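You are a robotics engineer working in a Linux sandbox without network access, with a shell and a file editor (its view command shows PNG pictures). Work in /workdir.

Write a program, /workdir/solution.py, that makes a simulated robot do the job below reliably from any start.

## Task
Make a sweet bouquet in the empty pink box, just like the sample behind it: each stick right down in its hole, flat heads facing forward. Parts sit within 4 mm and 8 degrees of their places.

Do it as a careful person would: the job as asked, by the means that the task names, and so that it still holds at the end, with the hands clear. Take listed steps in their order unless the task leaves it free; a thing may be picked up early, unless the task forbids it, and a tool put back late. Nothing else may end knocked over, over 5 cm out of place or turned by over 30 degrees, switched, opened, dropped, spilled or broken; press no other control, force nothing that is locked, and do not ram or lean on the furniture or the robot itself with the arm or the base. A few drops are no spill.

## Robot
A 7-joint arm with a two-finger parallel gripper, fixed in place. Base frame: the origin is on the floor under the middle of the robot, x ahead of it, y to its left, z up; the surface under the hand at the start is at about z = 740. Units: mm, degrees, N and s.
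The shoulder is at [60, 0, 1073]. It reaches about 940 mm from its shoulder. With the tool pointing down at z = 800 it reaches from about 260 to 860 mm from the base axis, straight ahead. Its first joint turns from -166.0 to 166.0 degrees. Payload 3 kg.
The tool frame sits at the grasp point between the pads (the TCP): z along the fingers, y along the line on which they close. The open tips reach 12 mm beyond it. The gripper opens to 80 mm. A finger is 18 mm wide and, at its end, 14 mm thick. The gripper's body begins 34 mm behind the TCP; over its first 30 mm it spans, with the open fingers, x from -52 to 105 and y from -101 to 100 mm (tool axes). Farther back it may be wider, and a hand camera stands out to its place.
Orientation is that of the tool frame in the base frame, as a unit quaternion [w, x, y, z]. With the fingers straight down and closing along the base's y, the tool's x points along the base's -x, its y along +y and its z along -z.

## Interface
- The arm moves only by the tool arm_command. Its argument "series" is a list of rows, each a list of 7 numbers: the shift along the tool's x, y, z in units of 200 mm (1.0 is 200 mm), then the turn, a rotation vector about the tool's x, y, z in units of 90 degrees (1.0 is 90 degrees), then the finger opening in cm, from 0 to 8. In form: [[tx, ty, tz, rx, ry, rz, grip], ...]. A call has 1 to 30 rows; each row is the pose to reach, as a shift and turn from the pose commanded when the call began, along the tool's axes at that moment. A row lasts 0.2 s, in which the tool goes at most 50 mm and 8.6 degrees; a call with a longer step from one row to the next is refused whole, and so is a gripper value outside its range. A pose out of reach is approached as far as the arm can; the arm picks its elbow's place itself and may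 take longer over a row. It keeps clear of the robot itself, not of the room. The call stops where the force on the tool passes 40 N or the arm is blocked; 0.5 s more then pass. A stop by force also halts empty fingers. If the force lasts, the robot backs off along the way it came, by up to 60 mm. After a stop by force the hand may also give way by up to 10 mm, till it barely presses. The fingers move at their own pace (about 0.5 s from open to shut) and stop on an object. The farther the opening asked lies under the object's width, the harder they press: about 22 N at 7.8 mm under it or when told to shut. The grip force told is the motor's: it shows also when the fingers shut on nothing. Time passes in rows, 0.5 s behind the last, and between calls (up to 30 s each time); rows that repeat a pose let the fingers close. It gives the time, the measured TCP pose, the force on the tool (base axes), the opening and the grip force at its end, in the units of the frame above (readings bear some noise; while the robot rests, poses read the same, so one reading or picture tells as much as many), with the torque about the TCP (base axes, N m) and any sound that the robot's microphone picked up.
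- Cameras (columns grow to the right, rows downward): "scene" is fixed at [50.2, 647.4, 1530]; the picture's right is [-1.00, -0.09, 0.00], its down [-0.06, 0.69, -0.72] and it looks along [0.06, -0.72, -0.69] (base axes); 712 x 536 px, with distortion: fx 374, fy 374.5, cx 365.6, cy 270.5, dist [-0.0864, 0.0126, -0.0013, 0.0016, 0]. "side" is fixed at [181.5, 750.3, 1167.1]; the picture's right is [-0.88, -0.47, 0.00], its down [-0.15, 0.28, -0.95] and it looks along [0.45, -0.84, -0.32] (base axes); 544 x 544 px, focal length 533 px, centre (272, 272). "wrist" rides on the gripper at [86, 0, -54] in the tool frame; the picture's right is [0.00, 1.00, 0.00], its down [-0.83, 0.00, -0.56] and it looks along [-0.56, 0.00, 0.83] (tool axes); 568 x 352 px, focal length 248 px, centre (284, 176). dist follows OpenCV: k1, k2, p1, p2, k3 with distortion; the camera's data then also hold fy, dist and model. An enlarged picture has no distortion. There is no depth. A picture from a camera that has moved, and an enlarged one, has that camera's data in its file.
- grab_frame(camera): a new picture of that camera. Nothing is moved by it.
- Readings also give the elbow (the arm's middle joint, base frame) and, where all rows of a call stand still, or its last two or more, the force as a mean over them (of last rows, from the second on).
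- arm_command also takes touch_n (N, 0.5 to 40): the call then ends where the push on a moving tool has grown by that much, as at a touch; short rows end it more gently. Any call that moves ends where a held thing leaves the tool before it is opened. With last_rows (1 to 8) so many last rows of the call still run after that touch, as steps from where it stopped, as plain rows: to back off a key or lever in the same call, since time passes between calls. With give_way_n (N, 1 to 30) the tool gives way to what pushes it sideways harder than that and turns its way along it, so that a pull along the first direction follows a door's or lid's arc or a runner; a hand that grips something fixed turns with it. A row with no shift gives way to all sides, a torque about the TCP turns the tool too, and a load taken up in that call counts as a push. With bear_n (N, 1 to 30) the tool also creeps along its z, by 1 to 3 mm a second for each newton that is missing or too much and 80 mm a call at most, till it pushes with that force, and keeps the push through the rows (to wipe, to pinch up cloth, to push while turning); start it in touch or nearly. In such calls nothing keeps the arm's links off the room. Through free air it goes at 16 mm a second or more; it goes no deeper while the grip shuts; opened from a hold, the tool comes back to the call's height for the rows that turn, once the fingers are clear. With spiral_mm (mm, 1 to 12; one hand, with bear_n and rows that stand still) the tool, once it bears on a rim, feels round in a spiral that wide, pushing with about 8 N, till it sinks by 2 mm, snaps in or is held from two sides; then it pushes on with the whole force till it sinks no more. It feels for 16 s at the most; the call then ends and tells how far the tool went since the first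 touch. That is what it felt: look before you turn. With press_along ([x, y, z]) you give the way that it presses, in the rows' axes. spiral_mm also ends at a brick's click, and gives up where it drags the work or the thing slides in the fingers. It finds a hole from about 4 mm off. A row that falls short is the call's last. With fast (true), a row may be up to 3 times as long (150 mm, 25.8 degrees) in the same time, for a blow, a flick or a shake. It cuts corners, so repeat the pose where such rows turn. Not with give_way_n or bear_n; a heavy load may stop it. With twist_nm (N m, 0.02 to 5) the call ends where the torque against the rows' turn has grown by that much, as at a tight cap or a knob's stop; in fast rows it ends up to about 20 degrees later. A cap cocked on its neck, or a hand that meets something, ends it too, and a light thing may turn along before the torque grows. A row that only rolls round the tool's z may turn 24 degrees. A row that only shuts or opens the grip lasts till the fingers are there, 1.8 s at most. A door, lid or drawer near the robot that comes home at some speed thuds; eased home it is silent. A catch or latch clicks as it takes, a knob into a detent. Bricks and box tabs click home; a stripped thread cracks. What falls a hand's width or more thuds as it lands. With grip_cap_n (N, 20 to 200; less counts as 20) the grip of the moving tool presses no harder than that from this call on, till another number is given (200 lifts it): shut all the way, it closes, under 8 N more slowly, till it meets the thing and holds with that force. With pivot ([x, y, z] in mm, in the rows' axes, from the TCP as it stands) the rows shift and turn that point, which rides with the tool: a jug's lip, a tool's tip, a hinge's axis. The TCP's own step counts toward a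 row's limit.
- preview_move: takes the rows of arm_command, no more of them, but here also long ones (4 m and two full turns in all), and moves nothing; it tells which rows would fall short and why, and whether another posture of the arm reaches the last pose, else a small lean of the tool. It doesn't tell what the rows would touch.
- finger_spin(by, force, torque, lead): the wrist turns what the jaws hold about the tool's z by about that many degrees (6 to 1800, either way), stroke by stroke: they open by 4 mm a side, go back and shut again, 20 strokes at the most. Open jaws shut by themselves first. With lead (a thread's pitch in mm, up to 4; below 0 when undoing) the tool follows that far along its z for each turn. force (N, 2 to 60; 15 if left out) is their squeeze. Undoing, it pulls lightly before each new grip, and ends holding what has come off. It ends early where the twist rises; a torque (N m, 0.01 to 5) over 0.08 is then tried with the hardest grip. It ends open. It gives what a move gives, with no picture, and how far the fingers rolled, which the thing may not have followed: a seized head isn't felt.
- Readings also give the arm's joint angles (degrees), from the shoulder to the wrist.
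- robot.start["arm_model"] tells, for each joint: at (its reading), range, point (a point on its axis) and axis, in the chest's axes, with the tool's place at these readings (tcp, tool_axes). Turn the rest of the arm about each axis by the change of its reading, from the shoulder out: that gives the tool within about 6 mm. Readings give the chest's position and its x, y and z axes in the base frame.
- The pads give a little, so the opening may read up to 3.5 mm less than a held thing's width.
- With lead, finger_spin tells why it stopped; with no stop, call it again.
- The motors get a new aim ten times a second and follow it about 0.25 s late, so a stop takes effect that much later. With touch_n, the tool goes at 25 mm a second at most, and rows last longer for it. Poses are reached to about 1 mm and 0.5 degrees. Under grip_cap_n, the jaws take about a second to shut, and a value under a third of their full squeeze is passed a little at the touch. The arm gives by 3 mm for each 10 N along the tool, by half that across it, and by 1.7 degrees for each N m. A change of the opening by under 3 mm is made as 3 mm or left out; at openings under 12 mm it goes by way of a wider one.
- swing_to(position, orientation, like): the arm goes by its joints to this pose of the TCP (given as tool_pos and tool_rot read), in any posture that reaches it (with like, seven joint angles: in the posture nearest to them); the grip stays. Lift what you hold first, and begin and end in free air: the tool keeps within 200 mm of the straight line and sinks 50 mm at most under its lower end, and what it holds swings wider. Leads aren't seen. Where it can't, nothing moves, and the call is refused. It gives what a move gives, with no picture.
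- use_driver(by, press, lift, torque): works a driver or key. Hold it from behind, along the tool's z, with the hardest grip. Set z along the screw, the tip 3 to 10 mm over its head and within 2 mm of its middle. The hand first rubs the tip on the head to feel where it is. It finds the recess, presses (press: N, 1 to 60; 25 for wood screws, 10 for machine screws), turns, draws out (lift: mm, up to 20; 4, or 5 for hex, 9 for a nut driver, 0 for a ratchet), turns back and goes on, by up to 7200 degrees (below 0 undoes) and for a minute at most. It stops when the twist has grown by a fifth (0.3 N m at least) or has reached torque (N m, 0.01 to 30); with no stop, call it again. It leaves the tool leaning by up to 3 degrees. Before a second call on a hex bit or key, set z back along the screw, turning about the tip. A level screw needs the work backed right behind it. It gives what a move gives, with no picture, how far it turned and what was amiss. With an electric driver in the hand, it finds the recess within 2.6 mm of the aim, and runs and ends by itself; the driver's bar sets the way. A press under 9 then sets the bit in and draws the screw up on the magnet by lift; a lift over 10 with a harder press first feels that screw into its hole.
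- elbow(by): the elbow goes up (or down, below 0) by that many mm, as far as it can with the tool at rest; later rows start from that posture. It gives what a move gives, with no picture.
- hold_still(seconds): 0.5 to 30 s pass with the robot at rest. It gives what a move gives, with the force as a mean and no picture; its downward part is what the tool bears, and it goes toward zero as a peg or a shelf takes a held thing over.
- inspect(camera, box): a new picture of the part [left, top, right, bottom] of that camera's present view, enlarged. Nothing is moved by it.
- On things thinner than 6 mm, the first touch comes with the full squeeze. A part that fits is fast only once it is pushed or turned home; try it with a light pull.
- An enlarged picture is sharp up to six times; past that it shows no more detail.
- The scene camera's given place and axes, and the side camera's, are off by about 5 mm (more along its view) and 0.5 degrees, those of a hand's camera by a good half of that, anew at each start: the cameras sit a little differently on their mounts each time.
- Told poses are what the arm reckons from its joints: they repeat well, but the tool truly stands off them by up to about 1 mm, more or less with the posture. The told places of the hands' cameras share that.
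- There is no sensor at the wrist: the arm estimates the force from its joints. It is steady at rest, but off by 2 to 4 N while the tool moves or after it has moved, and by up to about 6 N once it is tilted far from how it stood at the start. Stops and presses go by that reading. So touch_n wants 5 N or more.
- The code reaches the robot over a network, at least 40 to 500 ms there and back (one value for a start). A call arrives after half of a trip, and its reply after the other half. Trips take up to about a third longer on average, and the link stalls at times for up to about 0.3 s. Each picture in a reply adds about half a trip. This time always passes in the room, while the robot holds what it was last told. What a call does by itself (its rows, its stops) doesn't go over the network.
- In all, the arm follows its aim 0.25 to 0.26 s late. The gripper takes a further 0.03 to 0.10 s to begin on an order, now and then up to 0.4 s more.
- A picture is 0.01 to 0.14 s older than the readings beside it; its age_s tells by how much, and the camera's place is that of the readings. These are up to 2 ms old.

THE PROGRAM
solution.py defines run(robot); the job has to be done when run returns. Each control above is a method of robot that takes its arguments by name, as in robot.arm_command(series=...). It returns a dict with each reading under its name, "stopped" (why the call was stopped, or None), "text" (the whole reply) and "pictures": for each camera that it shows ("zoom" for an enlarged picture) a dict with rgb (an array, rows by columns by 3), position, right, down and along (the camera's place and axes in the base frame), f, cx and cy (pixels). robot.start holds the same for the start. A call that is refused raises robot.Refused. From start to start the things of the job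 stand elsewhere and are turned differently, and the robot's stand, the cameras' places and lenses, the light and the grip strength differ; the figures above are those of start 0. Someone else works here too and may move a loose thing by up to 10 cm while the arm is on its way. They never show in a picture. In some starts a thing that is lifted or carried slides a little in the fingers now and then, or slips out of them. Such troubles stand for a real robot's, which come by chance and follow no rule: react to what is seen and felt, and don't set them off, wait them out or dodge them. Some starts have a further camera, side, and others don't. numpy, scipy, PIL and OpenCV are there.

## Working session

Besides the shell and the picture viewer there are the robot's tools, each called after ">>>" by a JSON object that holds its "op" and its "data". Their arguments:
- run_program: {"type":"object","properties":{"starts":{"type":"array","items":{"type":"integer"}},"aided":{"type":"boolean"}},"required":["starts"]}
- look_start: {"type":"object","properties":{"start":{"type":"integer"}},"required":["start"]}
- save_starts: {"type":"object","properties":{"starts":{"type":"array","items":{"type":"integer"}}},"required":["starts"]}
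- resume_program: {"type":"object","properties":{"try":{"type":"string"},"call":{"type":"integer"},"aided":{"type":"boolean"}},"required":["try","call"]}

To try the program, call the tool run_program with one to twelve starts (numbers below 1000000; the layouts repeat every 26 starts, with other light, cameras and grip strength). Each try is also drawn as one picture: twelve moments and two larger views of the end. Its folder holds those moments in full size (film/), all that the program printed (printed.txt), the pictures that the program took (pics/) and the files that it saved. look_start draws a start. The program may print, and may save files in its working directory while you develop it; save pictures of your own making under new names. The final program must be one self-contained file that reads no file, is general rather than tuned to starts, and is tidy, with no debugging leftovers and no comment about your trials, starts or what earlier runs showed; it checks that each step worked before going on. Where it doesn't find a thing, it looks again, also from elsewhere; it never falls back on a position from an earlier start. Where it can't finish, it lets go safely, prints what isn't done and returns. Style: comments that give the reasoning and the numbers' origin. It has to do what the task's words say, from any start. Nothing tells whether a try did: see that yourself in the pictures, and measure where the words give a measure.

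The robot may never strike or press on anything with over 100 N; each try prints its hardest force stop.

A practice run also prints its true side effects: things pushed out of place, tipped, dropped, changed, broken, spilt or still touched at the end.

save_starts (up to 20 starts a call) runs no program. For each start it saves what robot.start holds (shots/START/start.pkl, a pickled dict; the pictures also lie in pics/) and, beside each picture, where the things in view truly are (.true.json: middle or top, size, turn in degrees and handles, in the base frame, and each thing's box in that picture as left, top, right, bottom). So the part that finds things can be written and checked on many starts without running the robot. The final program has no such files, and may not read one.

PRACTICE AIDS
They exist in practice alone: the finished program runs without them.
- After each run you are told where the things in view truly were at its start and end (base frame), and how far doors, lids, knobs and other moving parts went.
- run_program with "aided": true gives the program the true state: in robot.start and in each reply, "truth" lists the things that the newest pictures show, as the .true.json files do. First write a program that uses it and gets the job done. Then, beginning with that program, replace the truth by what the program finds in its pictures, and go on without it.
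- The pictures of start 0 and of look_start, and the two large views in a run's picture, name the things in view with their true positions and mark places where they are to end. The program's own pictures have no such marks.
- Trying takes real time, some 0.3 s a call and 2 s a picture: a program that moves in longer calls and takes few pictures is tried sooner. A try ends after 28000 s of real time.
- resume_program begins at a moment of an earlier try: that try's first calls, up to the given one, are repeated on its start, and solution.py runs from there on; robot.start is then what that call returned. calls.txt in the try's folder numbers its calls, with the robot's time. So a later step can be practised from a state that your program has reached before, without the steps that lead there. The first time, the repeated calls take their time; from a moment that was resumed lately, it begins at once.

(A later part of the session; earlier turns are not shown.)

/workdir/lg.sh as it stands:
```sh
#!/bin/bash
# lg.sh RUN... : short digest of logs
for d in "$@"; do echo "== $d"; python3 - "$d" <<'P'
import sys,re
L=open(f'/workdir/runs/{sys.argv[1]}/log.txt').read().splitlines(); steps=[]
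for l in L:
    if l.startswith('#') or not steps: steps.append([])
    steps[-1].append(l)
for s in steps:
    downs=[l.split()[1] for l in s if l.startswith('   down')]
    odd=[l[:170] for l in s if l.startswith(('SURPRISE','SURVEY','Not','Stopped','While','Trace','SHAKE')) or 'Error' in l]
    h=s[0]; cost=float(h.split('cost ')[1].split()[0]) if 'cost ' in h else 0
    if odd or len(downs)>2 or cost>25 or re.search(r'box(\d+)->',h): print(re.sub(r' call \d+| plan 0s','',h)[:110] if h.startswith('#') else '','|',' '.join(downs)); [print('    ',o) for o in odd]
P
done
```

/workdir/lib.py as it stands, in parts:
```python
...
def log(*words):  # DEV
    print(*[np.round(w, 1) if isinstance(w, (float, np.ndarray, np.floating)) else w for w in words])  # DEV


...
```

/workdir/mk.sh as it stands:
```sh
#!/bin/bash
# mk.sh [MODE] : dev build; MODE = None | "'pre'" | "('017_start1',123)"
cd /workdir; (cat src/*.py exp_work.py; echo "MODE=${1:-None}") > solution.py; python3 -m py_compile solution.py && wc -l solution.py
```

```bash
cd /workdir && grep -v "TRUE [0-9]\|Not done\|check" runs/065_start302/log.txt | cut -c1-150
```

```text
      settle 40.1 40.1
#0 call 524 pic 3 plan 3s gold star loose->stand 7 stick tilt 75 lean 15,75 cost 20.4
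   sight 84.6 [ 0.  -1.4 -0. ] [-0.  -0.1 -0. ]
   shut True 3.0 4.5 [-0.4  0.8  0.5] [ 0.1 -0.3 -0.3]
      settle 51.2 8.9
   holder None [0. 0.] 0.0
      stop 4.2 [-3.1 -1.   2.4]
   down 1.6 True [-3.5 -0.1  2.3]
   sight 66.7 [ 0.1 -2.   0.2] [-0.4 -0.7 -0.1]
      TRUE moved star pick [543.0, -327.0, 828.0] yaw -61.0 tilt 1 216
#1 call 542 pic 6 plan 1s gold star stand7->box 10 face tilt 0 lean 1,17 cost 0.0
   holder True [-0.1 -0.1] 0.2
   sight 86.8 [1.2 1.4 0. ] [0.8 0.3 0.2]
   shut True 12.0 12.0 [-1.2  1.   5.3] [ 0.3 -0.3  0.4]
   load True turn [-0.1  0.   0. ] tip [ 0.   0.3 -0. ] w 12.0 at [ -0. -40.  -0.]
   holder True [-0.3  0.4] 0.1
   down -0.5 False [-0.9  0.6  4.6]
   down -0.6 True [0.8 1.4 3. ]
   sight 92.9 [ 0.5 -0.3 -0.2] [-0.  -0.3 -0. ]
      settle 41.2 41.2
      TRUE moved star pick [609.0, -191.0, 833.0] yaw -32.0 tilt 18 151
#2 call 568 pic 13 plan 2s pink bow stand4->box 0 edge tilt 45 lean 45,45 cost 9.1
      settle 33.1 13.5
   holder True [-0.9 -0.4] 0.1
   sight 76.3 [-0.3 -0.1  0.1] [-0.3 -0.1  0.4]
   shut True 44.5 45.0 [0.8 1.6 1.3] [-0.1  0.  -0.3]
   load False turn [0. 0. 0.] tip [0. 0. 0.] w 45.0 at [-0. 40. -0.]
   holder True [ 0.1 -1. ] 0.0
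      stop 11.2 [-0.8  0.4  2.1]
      stop 3.1 [0.  0.5 1.5]
   down 0.6 True [ 0.8 -0.7  1.5]
   sight 81.6 [-0.  -0.1  0.1] [-0.1 -0.   0. ]
      TRUE moved bow pick [579.0, -61.0, 783.0] yaw -31.0 tilt 3 256
#3 call 594 pic 20 plan 0s
The bouquet is made: 15 sweets stand as in the sample.
```

```bash
cd /workdir; grep "check 12\|TRUE 12" runs/061_start300/log.txt; grep -h "TRUE 12" runs/05[78]_*/log.txt runs/061_*/log.txt | cut -c25-45 | tr '\n' ' '; rm -rf v/src_ctx15a; cp -r src v/src_ctx15a; ./mk.sh
```

```text
   check 12 79.2 [ 2.5 -0.6 -0.3] -1.0
   check 12 75.8 [ 2.3 -0.6 -0.5] -0.9
   TRUE 12 orange toffee [4.  0.8 0. ] tilt 3.0 yaw 0.0
 [3.3 1.4 0. ] tilt 3  [3.7 0.5 0. ] tilt 3  [ 3.1 -0.4  0. ] til  [3.3 1.9 0. ] tilt 3  [ 3.6 -0.5  0. ] til  [3.4 1.5 0. ] tilt 3  [ 3.1 -0.2  0. ] til  [ 3.2 -0.7  0. ] til  [3.2 1.1 0. ] tilt 3  [ 3.3 -1.3  0. ] til  [2.2 1.  0. ] tilt 1  [3.6 0.4 0. ] tilt 3  [ 3.5 -0.3  0. ] til  [ 3.1 -0.1  0. ] til  [3.1 1.2 0. ] tilt 3  [4.  0.8 0. ] tilt 3  [3. 1. 0.] tilt 3.0   [ 2.9 -1.9  0. ] til 2978 solution.py
```

>>> {"op": "run_program", "data": {"starts": [303,304,305,306,307,308], "aided": true}}

```text
start 303: the program ran to its end; ended at 1441 s after 660 calls; force stops 0; side effects: none; picture: runs/066_start303/film.png
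truly, at the start (base frame, mm): bouquet box middle [538.0, 408.0, 762.0], turned 58.0 degrees; ball lollipop middle [259.0, 644.0, 785.0], turned -46.0 degrees; ball lollipop middle [363.0, 539.0, 785.0], turned -46.0 degrees; swirl lollipop middle [304.0, 686.0, 806.0], turned -46.0 degrees; bow pick middle [356.0, 635.0, 774.0], turned -46.0 degrees; swirl lollipop middle [499.0, 621.0, 746.0], turned 46.0 degrees; toffee pick middle [349.0, 729.0, 831.0], turned -46.0 degrees; star pick middle [400.0, 676.0, 828.0], turned -46.0 degrees; toffee pick middle [450.0, 623.0, 831.0], turned -46.0 degrees; ball lollipop middle [637.0, 272.0, 785.0], turned -45.0 degrees; ball lollipop middle [689.0, 219.0, 785.0], turned -45.0 degrees; ball lollipop middle [760.0, 82.0, 753.0], turned 174.0 degrees; swirl lollipop middle [682.0, 317.0, 806.0], turned -45.0 degrees; swirl lollipop middle [786.0, 212.0, 806.0], turned -45.0 degrees; star pick middle [725.0, 358.0, 828.0], turned -45.0 degrees; toffee pick middle [828.0, 254.0, 831.0], turned -45.0 degrees
truly, at the end (base frame, mm): bouquet box middle [538.0, 408.0, 762.0], turned 58.0 degrees; ball lollipop middle [573.0, 434.0, 793.0], turned 121.0 degrees; ball lollipop middle [594.0, 466.0, 792.0], turned -109.0 degrees; swirl lollipop middle [511.0, 397.0, 815.0], turned -122.0 degrees; bow pick middle [578.0, 384.0, 783.0], turned -122.0 degrees; swirl lollipop middle [561.0, 474.0, 813.0], turned 58.0 degrees; toffee pick middle [500.0, 436.0, 840.0], turned -122.0 degrees; star pick middle [547.0, 512.0, 833.0], turned 58.0 degrees; toffee pick middle [525.0, 475.0, 839.0], turned -122.0 degrees; ball lollipop middle [553.0, 400.0, 794.0], turned 60.0 degrees; ball lollipop middle [510.0, 333.0, 792.0],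 turned 70.0 degrees; ball lollipop middle [530.0, 366.0, 793.0], turned -84.0 degrees; swirl lollipop middle [488.0, 359.0, 813.0], turned 58.0 degrees; swirl lollipop middle [537.0, 438.0, 815.0], turned -122.0 degrees; star pick middle [449.0, 355.0, 833.0], turned 58.0 degrees; toffee pick middle [473.0, 392.0, 839.0], turned 58.0 degrees
t 1837 MB 471 pics 162 steps 30 surprises 1 unfilled [] TRUE worst [3.4 3.  0. ] [] The bouquet is made: 15 sweets stand as in the sample.

start 304: the program ran to its end; ended at 1119 s after 497 calls; force stops 0; side effects: none; picture: runs/066_start304/film.png
truly, at the start (base frame, mm): bouquet box middle [626.0, -42.0, 762.0], turned 142.0 degrees; ball lollipop middle [532.0, 304.0, 785.0], turned -80.0 degrees; ball lollipop middle [557.0, 158.0, 785.0], turned -80.0 degrees; swirl lollipop middle [592.0, 314.0, 806.0], turned -80.0 degrees; bow pick middle [606.0, 242.0, 774.0], turned -80.0 degrees; swirl lollipop middle [619.0, 169.0, 806.0], turned -80.0 degrees; toffee pick middle [652.0, 324.0, 831.0], turned -80.0 degrees; star pick middle [665.0, 251.0, 828.0], turned -80.0 degrees; toffee pick middle [678.0, 180.0, 831.0], turned -80.0 degrees; ball lollipop middle [554.0, -205.0, 785.0], turned -91.0 degrees; ball lollipop middle [374.0, -312.0, 758.0], turned 17.0 degrees; ball lollipop middle [507.0, -388.0, 753.0], turned -169.0 degrees; swirl lollipop middle [617.0, -206.0, 806.0], turned -91.0 degrees; swirl lollipop middle [615.0, -354.0, 806.0], turned -91.0 degrees; star pick middle [677.0, -208.0, 828.0], turned -91.0 degrees; toffee pick middle [681.0, -403.0, 783.0], turned -148.0 degrees
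truly, at the end (base frame, mm): bouquet box middle [626.0, -42.0, 762.0], turned 141.0 degrees; ball lollipop middle [668.0, -54.0, 793.0], turned -95.0 degrees; ball lollipop middle [698.0, -78.0, 792.0], turned 39.0 degrees; swirl lollipop middle [597.0, -40.0, 815.0], turned -38.0 degrees; bow pick middle [656.0, -4.0, 783.0], turned -38.0 degrees; swirl lollipop middle [563.0, -12.0, 813.0], turned -39.0 degrees; toffee pick middle [635.0, -109.0, 839.0], turned -39.0 degrees; star pick middle [525.0, -21.0, 833.0], turned -39.0 degrees; toffee pick middle [595.0, -77.0, 840.0], turned -39.0 degrees; ball lollipop middle [635.0, -29.0, 794.0], turned 169.0 degrees; ball lollipop middle [575.0, 20.0, 792.0], turned -2.0 degrees; ball lollipop middle [605.0, -4.0, 793.0], turned 161.0 degrees; swirl lollipop middle [670.0, -97.0, 813.0], turned -39.0 degrees; swirl lollipop middle [636.0, -69.0, 815.0], turned 141.0 degrees; star pick middle [670.0, -136.0, 833.0], turned 142.0 degrees; toffee pick middle [559.0, -48.0, 839.0], turned 141.0 degrees
t 1328 MB 503 pics 124 steps 24 surprises 0 unfilled [] TRUE worst [2.8 3.  1. ] [] The bouquet is made: 15 sweets stand as in the sample.

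start 305: the program ran to its end; ended at 1654 s after 634 calls; force stops 0; side effects: none; picture: runs/066_start305/film.png
truly, at the start (base frame, mm): bouquet box middle [650.0, -73.0, 762.0], turned 86.0 degrees; ball lollipop middle [538.0, 289.0, 785.0], turned -87.0 degrees; ball lollipop middle [546.0, 140.0, 785.0], turned -87.0 degrees; swirl lollipop middle [600.0, 291.0, 806.0], turned -87.0 degrees; bow pick middle [604.0, 217.0, 774.0], turned -87.0 degrees; swirl lollipop middle [657.0, 111.0, 782.0], turned 155.0 degrees; toffee pick middle [661.0, 293.0, 831.0], turned -87.0 degrees; star pick middle [664.0, 219.0, 828.0], turned -87.0 degrees; toffee pick middle [726.0, 162.0, 747.0], turned -3.0 degrees; ball lollipop middle [542.0, -258.0, 785.0], turned -90.0 degrees; ball lollipop middle [488.0, -307.0, 753.0], turned 148.0 degrees; ball lollipop middle [431.0, -406.0, 753.0], turned -121.0 degrees; swirl lollipop middle [604.0, -258.0, 806.0], turned -90.0 degrees; swirl lollipop middle [763.0, -334.0, 746.0], turned -22.0 degrees; star pick middle [665.0, -259.0, 828.0], turned -90.0 degrees; toffee pick middle [711.0, -440.0, 747.0], turned 129.0 degrees
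truly, at the end (base frame, mm): bouquet box middle [650.0, -73.0, 762.0], turned 86.0 degrees; ball lollipop middle [669.0, -35.0, 793.0], turned -28.0 degrees; ball lollipop middle [672.0, 4.0, 792.0], turned 101.0 degrees; swirl lollipop middle [637.0, -48.0, 815.0], turned -94.0 degrees; bow pick middle [698.0, -76.0, 783.0], turned -94.0 degrees; swirl lollipop middle [641.0, -5.0, 813.0], turned 86.0 degrees; toffee pick middle [601.0, -119.0, 839.0], turned 85.0 degrees; star pick middle [610.0, 22.0, 833.0], turned 86.0 degrees; toffee pick middle [604.0, -66.0, 840.0], turned -95.0 degrees; ball lollipop middle [665.0, -73.0, 794.0], turned -60.0 degrees; ball lollipop middle [661.0, -153.0, 792.0], turned -85.0 degrees; ball lollipop middle [662.0, -115.0, 793.0], turned 132.0 degrees; swirl lollipop middle [629.0, -140.0, 813.0], turned -95.0 degrees; swirl lollipop middle [634.0, -97.0, 815.0], turned -94.0 degrees; star pick middle [596.0, -162.0, 833.0], turned -95.0 degrees; toffee pick middle [607.0, -21.0, 839.0], turned 86.0 degrees
t 2084 MB 547 pics 156 steps 30 surprises 1 unfilled [] TRUE worst [3.7 4.  1. ] [] The bouquet is made: 15 sweets stand as in the sample.

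start 306: the program ran to its end; ended at 1155 s after 508 calls; force stops 0; side effects: none; picture: runs/066_start306/film.png
truly, at the start (base frame, mm): bouquet box middle [500.0, 413.0, 762.0], turned 119.0 degrees; ball lollipop middle [253.0, 640.0, 785.0], turned -38.0 degrees; ball lollipop middle [370.0, 549.0, 785.0], turned -38.0 degrees; swirl lollipop middle [292.0, 688.0, 806.0], turned -38.0 degrees; bow pick middle [350.0, 643.0, 774.0], turned -38.0 degrees; swirl lollipop middle [409.0, 598.0, 806.0], turned -38.0 degrees; toffee pick middle [330.0, 736.0, 831.0], turned -38.0 degrees; star pick middle [389.0, 690.0, 828.0], turned -38.0 degrees; toffee pick middle [506.0, 698.0, 747.0], turned 63.0 degrees; ball lollipop middle [635.0, 278.0, 785.0], turned -47.0 degrees; ball lollipop middle [795.0, 91.0, 753.0], turned -120.0 degrees; ball lollipop middle [736.0, 170.0, 785.0], turned -47.0 degrees; swirl lollipop middle [681.0, 321.0, 806.0], turned -47.0 degrees; swirl lollipop middle [782.0, 214.0, 806.0], turned -47.0 degrees; star pick middle [725.0, 361.0, 828.0], turned -47.0 degrees; toffee pick middle [825.0, 254.0, 831.0], turned -47.0 degrees
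truly, at the end (base frame, mm): bouquet box middle [500.0, 414.0, 762.0], turned 119.0 degrees; ball lollipop middle [534.0, 386.0, 793.0], turned 94.0 degrees; ball lollipop middle [553.0, 353.0, 792.0], turned 27.0 degrees; swirl lollipop middle [474.0, 427.0, 815.0], turned -60.0 degrees; bow pick middle [541.0, 438.0, 783.0], turned -61.0 degrees; swirl lollipop middle [520.0, 347.0, 813.0], turned -60.0 degrees; toffee pick middle [458.0, 394.0, 840.0], turned -60.0 degrees; star pick middle [414.0, 471.0, 833.0], turned -60.0 degrees; toffee pick middle [436.0, 433.0, 839.0], turned -60.0 degrees; ball lollipop middle [514.0, 423.0, 794.0], turned -62.0 degrees; ball lollipop middle [476.0, 491.0, 792.0], turned -146.0 degrees; ball lollipop middle [494.0, 457.0, 793.0], turned -150.0 degrees; swirl lollipop middle [453.0, 465.0, 813.0], turned 120.0 degrees; swirl lollipop middle [498.0, 385.0, 815.0], turned -60.0 degrees; star pick middle [504.0, 310.0, 833.0], turned -61.0 degrees; toffee pick middle [484.0, 348.0, 839.0], turned -61.0 degrees
t 1544 MB 481 pics 125 steps 23 surprises 0 unfilled [] TRUE worst [3.3 4.  1. ] [] The bouquet is made: 15 sweets stand as in the sample.

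start 307: the program ran to its end; ended at 1489 s after 643 calls; force stops 0; side effects: none; picture: runs/066_start307/film.png
truly, at the start (base frame, mm): bouquet box middle [444.0, 527.0, 762.0], turned -111.0 degrees; ball lollipop middle [113.0, 738.0, 785.0], turned -44.0 degrees; ball lollipop middle [219.0, 634.0, 785.0], turned -44.0 degrees; swirl lollipop middle [156.0, 780.0, 806.0], turned -44.0 degrees; bow pick middle [209.0, 730.0, 774.0], turned -44.0 degrees; swirl lollipop middle [262.0, 679.0, 806.0], turned -44.0 degrees; toffee pick middle [199.0, 824.0, 831.0], turned -44.0 degrees; star pick middle [252.0, 772.0, 828.0], turned -44.0 degrees; toffee pick middle [334.0, 717.0, 747.0], turned 156.0 degrees; ball lollipop middle [495.0, 342.0, 785.0], turned -45.0 degrees; ball lollipop middle [530.0, 247.0, 753.0], turned 32.0 degrees; ball lollipop middle [647.0, 167.0, 753.0], turned -101.0 degrees; swirl lollipop middle [507.0, 433.0, 746.0], turned -46.0 degrees; swirl lollipop middle [685.0, 279.0, 782.0], turned -3.0 degrees; star pick middle [583.0, 428.0, 828.0], turned -45.0 degrees; toffee pick middle [702.0, 520.0, 747.0], turned 51.0 degrees
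truly, at the end (base frame, mm): bouquet box middle [444.0, 527.0, 762.0], turned -111.0 degrees; ball lollipop middle [443.0, 570.0, 793.0], turned 100.0 degrees; ball lollipop middle [457.0, 606.0, 792.0], turned 68.0 degrees; swirl lollipop middle [467.0, 544.0, 815.0], turned 69.0 degrees; bow pick middle [399.0, 543.0, 783.0], turned -111.0 degrees; swirl lollipop middle [482.0, 585.0, 813.0], turned -111.0 degrees; toffee pick middle [505.0, 556.0, 839.0], turned -111.0 degrees; star pick middle [455.0, 424.0, 833.0], turned -110.0 degrees; toffee pick middle [471.0, 465.0, 839.0], turned 69.0 degrees; ball lollipop middle [428.0, 532.0, 794.0], turned 70.0 degrees; ball lollipop middle [401.0, 459.0, 792.0], turned 44.0 degrees; ball lollipop middle [415.0, 495.0, 793.0], turned -63.0 degrees; swirl lollipop middle [435.0, 458.0, 813.0], turned -110.0 degrees; swirl lollipop middle [450.0, 499.0, 815.0], turned 70.0 degrees; star pick middle [520.0, 597.0, 833.0], turned 69.0 degrees; toffee pick middle [486.0, 507.0, 840.0], turned 69.0 degrees
t 1834 MB 534 pics 151 steps 30 surprises 0 unfilled [] TRUE worst [4. 4. 1.] [] The bouquet is made: 15 sweets stand as in the sample.

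start 308: the program ran to its end; ended at 1275 s after 542 calls; force stops 0; side effects: none; picture: runs/066_start308/film.png
truly, at the start (base frame, mm): bouquet box middle [589.0, -137.0, 762.0], turned 165.0 degrees; ball lollipop middle [570.0, 238.0, 785.0], turned -98.0 degrees; ball lollipop middle [551.0, 91.0, 785.0], turned -98.0 degrees; swirl lollipop middle [631.0, 229.0, 806.0], turned -98.0 degrees; bow pick middle [622.0, 156.0, 774.0], turned -98.0 degrees; swirl lollipop middle [612.0, 83.0, 806.0], turned -98.0 degrees; toffee pick middle [692.0, 220.0, 831.0], turned -98.0 degrees; star pick middle [682.0, 146.0, 828.0], turned -98.0 degrees; toffee pick middle [671.0, 74.0, 831.0], turned -98.0 degrees; ball lollipop middle [543.0, -308.0, 785.0], turned -90.0 degrees; ball lollipop middle [499.0, -378.0, 753.0], turned 178.0 degrees; ball lollipop middle [495.0, -453.0, 753.0], turned 11.0 degrees; swirl lollipop middle [604.0, -308.0, 806.0], turned -90.0 degrees; swirl lollipop middle [604.0, -456.0, 806.0], turned -90.0 degrees; star pick middle [666.0, -309.0, 828.0], turned -90.0 degrees; toffee pick middle [696.0, -514.0, 747.0], turned 87.0 degrees
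truly, at the end (base frame, mm): bouquet box middle [589.0, -137.0, 762.0], turned 165.0 degrees; ball lollipop middle [554.0, -112.0, 793.0], turned -135.0 degrees; ball lollipop middle [669.0, -143.0, 792.0], turned -14.0 degrees; swirl lollipop middle [561.0, -146.0, 815.0], turned -15.0 degrees; bow pick middle [600.0, -91.0, 783.0], turned -15.0 degrees; swirl lollipop middle [519.0, -135.0, 813.0], turned -15.0 degrees; toffee pick middle [573.0, -184.0, 840.0], turned -15.0 degrees; star pick middle [487.0, -159.0, 833.0], turned -15.0 degrees; toffee pick middle [624.0, -196.0, 839.0], turned -15.0 degrees; ball lollipop middle [591.0, -123.0, 794.0], turned -169.0 degrees; ball lollipop middle [517.0, -102.0, 792.0], turned -25.0 degrees; ball lollipop middle [631.0, -133.0, 793.0], turned -154.0 degrees; swirl lollipop middle [650.0, -170.0, 813.0], turned 165.0 degrees; swirl lollipop middle [608.0, -158.0, 815.0], turned 165.0 degrees; star pick middle [666.0, -207.0, 833.0], turned 165.0 degrees; toffee pick middle [530.0, -170.0, 839.0], turned 165.0 degrees
t 1640 MB 463 pics 128 steps 26 surprises 0 unfilled [] TRUE worst [4.1 4.  0. ] ['12:4.1/0'] The bouquet is made: 15 sweets stand as in the sample.
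```

```bash
cd /workdir; ./lg.sh $(cd runs; ls -d 066_*) | grep -v "SURVEY\|^ |\|box[0-9]*->box.* |\( -\?[012]\.[0-9]\)*$" | cut -c1-150
```

```text
== 066_start303
#2 pic 36 plan 6s red ball stand6->box 5 ball tilt 0 lean 1,14 cost 0.0 | 24.6 -1.0 -1.0
#5 pic 47 plan 5s yellow ball loose->stand 1 ball tilt 75 lean 15,75 cost 14.4 | 
     SURPRISE a yellow ball is no longer where it was
#19 pic 108 plan 3s | 
#20 pic 124 plan 16s gold star box14->stand 0 face tilt 15 lean 3,15 cost 6.5 | -0.0 -0.0
#21 pic 128 plan 6s blue swirl DRAG [-30.  52.] lean 20 cost 81.2 | 
#22 pic 131 plan 9s blue swirl loose->table None edge tilt 90 lean 0,0 cost 38.4 | 7.0
#23 pic 134 plan 11s orange toffee box13->stand 2 face tilt 0 lean 10,0 cost 6.0 | -0.5 -0.5
#24 pic 138 plan 5s blue swirl loose->box 9 edge tilt 75 lean 20,78 cost 18.6 | 31.3 31.2 31.4 31.2 32.0 0.5
== 066_start304
== 066_start305
#9 pic 74 plan 14s orange toffee DRAG [  21. -118.] lean 0 cost 77.7 | 
#11 pic 81 plan 19s orange toffee loose->stand 6 long tilt 90 lean 10,90 cost 27.5 | -0.5
#17 pic 101 plan 6s pink swirl loose->table None edge tilt 90 lean 0,0 cost 28.7 | 6.5
#21 pic 119 plan 1s pink bow stand4->box 0 edge tilt 15 lean 15,15 cost 3.5 | 25.9 25.7 1.1
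#22 pic 126 plan 1s gold star stand0->box 10 face tilt 0 lean 1,17 cost 0.0 | 
     SURPRISE a gold star is not as it should be
== 066_start306
#9 pic 68 plan 9s orange toffee loose->stand 6 long tilt 90 lean 10,90 cost 28.5 | -1.3 -1.3
== 066_start307
#2 pic 44 plan 12s blue swirl DRAG [56. 21.] lean 0 cost 28.1 | 
#6 pic 59 plan 9s red ball loose->box 5 ball tilt 72 lean 22,66 cost 12.5 | 25.3 24.8 25.7 26.6 -1.1
#7 pic 63 plan 6s yellow ball loose->stand 8 ball tilt 90 lean 2,90 cost 12.9 | 24.0 25.6 -1.0
#18 pic 103 plan 9s orange toffee loose->table None edge tilt 100 lean 10,10 cost 37.7 | 6.7
== 066_start308
#6 pic 52 plan 8s red ball loose->table None stick tilt 90 lean 25,15 cost 27.7 | 2.0
#8 pic 62 plan 6s orange toffee loose->table None stick tilt 105 lean 15,15 cost 37.1 | 7.6
```

```bash
cd /workdir; for n in 307 308; do grep "check 12" runs/066_start$n/log.txt | tail -2; grep "   TRUE [0-9]" runs/066_start$n/log.txt | python3 -c "
import sys,re,numpy as np
for l in sys.stdin:
    e=np.array(re.search(r'\[(.*)\]',l)[1].split(),float)
    if np.linalg.norm(e)>3.4: print(l.rstrip())"; done
python3 - <<'P'
import glob,re,numpy as np,collections
E=collections.defaultdict(list); C=[]
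for f in sorted(glob.glob('/workdir/runs/0[3-6]*/log.txt')):
    t=open(f).read()
    if 'bouquet is made' not in t or '061_start302' in f: continue
    for m in re.finditer(r'   TRUE (\d+) .*?\[(.*?)\]',t): E[int(m[1])].append(np.array(m[2].split(),float))
    c=re.findall(r'check 12 \d\S* \[(.*?)\]',t); e=re.findall(r'TRUE 12 .*?\[(.*?)\]',t)
    if c and e: C.append(np.r_[np.array(c[-1].split(),float),np.array(e[-1].split(),float)])
np.set_printoptions(precision=2,suppress=True)
for h in sorted(E):
    e=np.array(E[h]); print(h,len(e),'mean|.|',np.abs(e).mean(0),'std',np.r_[np.abs(e[:,0]).std(),e[:,1].std()],'max',np.linalg.norm(e,axis=1).max().round(1))
C=np.array(C); print('corr x',np.corrcoef(C[:,0],C[:,3])[0,1],'corr y',np.corrcoef(C[:,1],C[:,4])[0,1],np.polyfit(C[:,1],C[:,4],1),'check y range',C[:,1].min(),C[:,1].max())
P
grep -n "PLAY" src/*.py
```

```text
   check 12 70.0 [ 2.7 -1.3 -0.2] -0.1
   check 12 75.0 [ 2.8 -1.2 -0.3] 0.1
   TRUE 12 orange toffee [ 3.9 -0.6  0. ] tilt 3.0 yaw 0.0
   check 12 66.7 [2.5 6.4 0.1] 0.1
   check 12 65.0 [2.3 2.7 0.1] 0.2
   TRUE 12 orange toffee [3.3 2.5 0. ] tilt 3.0 yaw 0.0
0 62 mean|.| [0.71 0.58 0.5 ] std [0.36 0.69] max 1.8
1 62 mean|.| [0.71 0.5  1.8 ] std [0.39 0.6 ] max 2.6
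2 62 mean|.| [1.2  0.57 1.  ] std [0.45 0.69] max 2.7
3 62 mean|.| [1.16 0.83 0.  ] std [0.34 0.96] max 2.6
4 62 mean|.| [1.07 0.59 1.  ] std [0.38 0.71] max 2.3
5 62 mean|.| [0.67 0.55 1.8 ] std [0.38 0.68] max 2.5
6 62 mean|.| [1.75 0.47 1.3 ] std [0.41 0.6 ] max 3.0
7 62 mean|.| [2.15 0.54 0.1 ] std [0.41 0.68] max 3.6
8 62 mean|.| [2.17 0.64 0.1 ] std [0.38 0.81] max 3.3
9 62 mean|.| [1.65 0.48 1.3 ] std [0.36 0.62] max 2.8
10 62 mean|.| [1.25 0.55 1.8 ] std [0.36 0.65] max 2.9
11 62 mean|.| [2.5  0.48 0.4 ] std [0.41 0.65] max 3.7
12 62 mean|.| [3.24 0.71 0.  ] std [0.57 0.89] max 4.4
13 62 mean|.| [2.43 0.46 0.4 ] std [0.41 0.59] max 3.4
14 62 mean|.| [1.18 0.49 1.8 ] std [0.46 0.6 ] max 3.0
corr x 0.7296639399224162 corr y 0.7964022484420971 [0.59 0.3 ] check y range -2.6 2.8
src/c_things.py:12:PLAY = 2.6                  # degrees by which a stick can lean toward each side of its square hole
src/h_scene.py:12:        self.box, self.sample, self.stands = bouquet_box("box", 0.7 * PLAY), bouquet_box("sample"), []
src/j_work.py:291:            lean = np.hypot(off[1, 3] / (sweet.kind.reach - HOLE_DEPTH / 2), np.radians(PLAY))
```

```bash
cd /workdir && ls && cat fin.sh && wc -l src/* && sed -n 255,320p src/j_work.py
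```

```text
__pycache__
base.py
calls.py
chk.py
col.py
dev.py
e1.py
ed.py
evalfit.py
exp_drag.py
exp_mn.py
exp_pre.py
exp_survey.py
exp_track.py
exp_work.py
fin.sh
gm.py
handview.py
he14.npy
inh2.py
inhand.py
lg.sh
lib.py
lib0.py
meas1.py
meas2.py
mem.py
mk.sh
mkkeys.py
mont.py
mos.py
mv.py
mv2.py
mv3.py
near.py
pa.sh
pics
plansim.py
probe219.py
prof.py
ps2.py
psall.sh
pv.py
resurvey.py
runs
rv.py
shots
solution.py
src
st.py
start0
stats.py
stops.py
t.py
t0.py
t1.py
t218.py
t218u.py
t219.py
t219b.py
tab.py
tight.py
v
why.py
why2.py
why3.py
#!/bin/bash
# final build: src without the DEV lines
cd /workdir; python3 - <<'P'
import glob,re
s=''.join(l for f in sorted(glob.glob('src/*.py')) for l in open(f) if '# DEV' not in l)
open('solution.py','w').write(re.sub(r'\n{4,}','\n\n\n',s))
P
python3 -m py_compile solution.py && wc -l solution.py; grep -n "log(\|describe(" solution.py | grep -v "np.log("; python3 -m pyflakes solution.py 2>/dev/null
true
   116 src/a_geom.py
   192 src/b_arm.py
   184 src/c_things.py
   180 src/d_view.py
   216 src/e_find.py
   288 src/f_sweets.py
   208 src/g_room.py
   382 src/h_scene.py
   674 src/i_plan.py
   396 src/j_work.py
    24 src/k_run.py
  2860 total
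        else:
            self.planner.failed.append(tool)
        arm.move(shifted(arm.aim, HOVER * EZ), step=15)
        self.examine(sweet)

    def examine(self, sweet):
        """Looks from two sides at a sweet that has just been let go of on the table."""
        count, before = len(self.scene.sweets), sweet.pose  # DEV
        sweet.seen_close = False
        views = self.close_views(sweet)
        if not views:
            raise Surprise(f"the camera found no way to a {sweet}")
        self.scene.review(sweet, views)
        log("   lies", (self.scene.sweets[-1].pose - before)[:3, 3], difference(self.scene.sweets[-1].pose, before)[1], self.scene.sweets[-1].quality * 100)  # DEV
        if str(sweet) in self.scene.lacking():
            raise Surprise(f"a {sweet} does not lie where it was left")

    def check_box(self):
        """Looks at the bouquet from above and from both sides. What is more than 3 mm too high,
        5 degrees turned or 3.6 mm off at its middle is at fault, which leaves a margin to the 4 mm
        and 8 degrees. Each stick rests against a side of its hole, so only a lean to the front or
        back can add to that."""
        scene, box = self.scene, self.scene.box
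        self.focus = box.pose[:3, 3]
        views = [view for aside in (-20, 0, 20)
                 for view in self.look(carry(box.pose, 60 * EZ), 300, box.pose[:3, :3] @ turn(aside * EY) @ (0, -0.15, 1), 330)]
        if views and scene.refit_holder(box, views, known=True) is False:
            raise Surprise("the box is no longer where it was")
        for sweet in [sweet for sweet in scene.sweets if sweet.holder is box]:
            quality = scene.refit(sweet, *scene.clear_views(sweet, views))
            if quality is not None and quality < 0.2:
                raise Surprise(f"a {sweet} is not in its place in the box")
            off = inverse(box.seat(sweet.hole, sweet.kind)) @ sweet.pose
            turned = 0 if sweet.kind is BALL else wrap(heading(off[:3, 0]), 180)
            log("   check", sweet.hole, quality and quality * 100, off[:3, 3], turned)  # DEV
            lever = (sweet.kind.reach + sweet.kind.half[2] - HOLE_DEPTH) / 2
            lean = np.hypot(off[1, 3] / (sweet.kind.reach - HOLE_DEPTH / 2), np.radians(PLAY))
            sweet.fault = max(off[2, 3] / 3, abs(turned) / 5, lever * lean / 3.6)
        self.checked = {sweet.hole for sweet in scene.sweets if scene.placed(sweet)}

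    def step(self, move):
        self.focus = move.sweet.pose[:3, 3]
        log(describe(move))  # DEV
        if isinstance(move, Drag):
            self.drag(move)
        elif move.sweet.holder and (move.sweet.holder, move.sweet.hole) == (move.spot.holder, move.spot.hole):
            self.right(move)
        else:
            if not self.arm.load:
                self.take(move)
            self.put(move.spot)

    def unjam(self, stations, obstacles):
        """An arm at a joint's limit cannot follow a line. It goes by its joints instead, to the
        nearest station that takes it no closer to anything. Tells whether there was one."""
        arm, model = self.arm, self.arm.model
        goals = [pose(turn(about * EZ)) @ station for station in stations for about in (0, -20, 20)]
        for goal in sorted(goals, key=lambda goal: difference(goal, arm.aim)[0]):
            (posture,), (slack,) = model.posture(goal[None])
            q = arm.joints() + span(0, 1, 0.02)[:, None] * (posture - arm.joints())
            tools = model.forward(q)[0]
            tools = tools @ inverse(tools[0]) @ arm.aim
            room = np.minimum(obstacles.links_room(q), obstacles.hand_room(tools, arm.span()))
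            if arm.load:
                room = np.minimum(room, obstacles.sweet_room(arm.load.sweet.kind, tools @ arm.load.grip))
            if slack > 10 and room.min() > min(room[0], 12) - 2 and arm.swing(posture):
```

```bash
cd /workdir; cat chk.py
```

```text
"""chk.py : checks v/ends.txt (start | box x y yaw | kind x y z yaw ...), the true end places copied from the replies"""
import sys,numpy as np,importlib.util
sp=importlib.util.spec_from_file_location('S','/workdir/v/final_042.py');S=importlib.util.module_from_spec(sp);sp.loader.exec_module(S)
K=dict(b=S.BALL,s=S.SWIRL,w=S.BOW,t=S.TOFFEE,r=S.STAR); want='w'+'b'*5+'s'*4+'rtttr'
for l in open('/workdir/v/ends.txt'):
    p=[x.split() for x in l.split('|')]
    if len(sys.argv)>1 and p[0][0] not in sys.argv[1:]: continue
    bx,by,yaw=map(float,p[1]); T=[(x[0],np.array(list(map(float,x[1:4]))),float(x[4]) if len(x)>4 else 0) for x in p[2:]]
    box=S.bouquet_box('b'); box.pose=S.pose(S.turn(yaw*S.EZ),(bx,by,785)); E=[];Y=[];Z=[];used=set()
    for h,k in enumerate(want):
        kind=K[k]; c=S.carry(box.seat(h,kind),(kind.half[2]-kind.reach)/2*S.EZ)
        i=min((i for i,t in enumerate(T) if t[0]==k),key=lambda i:np.linalg.norm(T[i][1]-c)); used.add(i)
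        E.append(np.linalg.norm(T[i][1]-c)); Z.append((T[i][1]-c)[2]); Y.append(0 if k=='b' else abs(S.wrap(T[i][2]-yaw,180)))
    print(p[0][0],len(used),'parts; worst mm %.1f (hole %d), next %.1f; height %.1f..%.1f; worst turn %.0f'%(max(E),np.argmax(E),sorted(E)[-2],min(Z),max(Z),max(Y)),'OK' if max(E)<=4 and max(Y)<=8 and len(used)==15 else 'CHECK')
```

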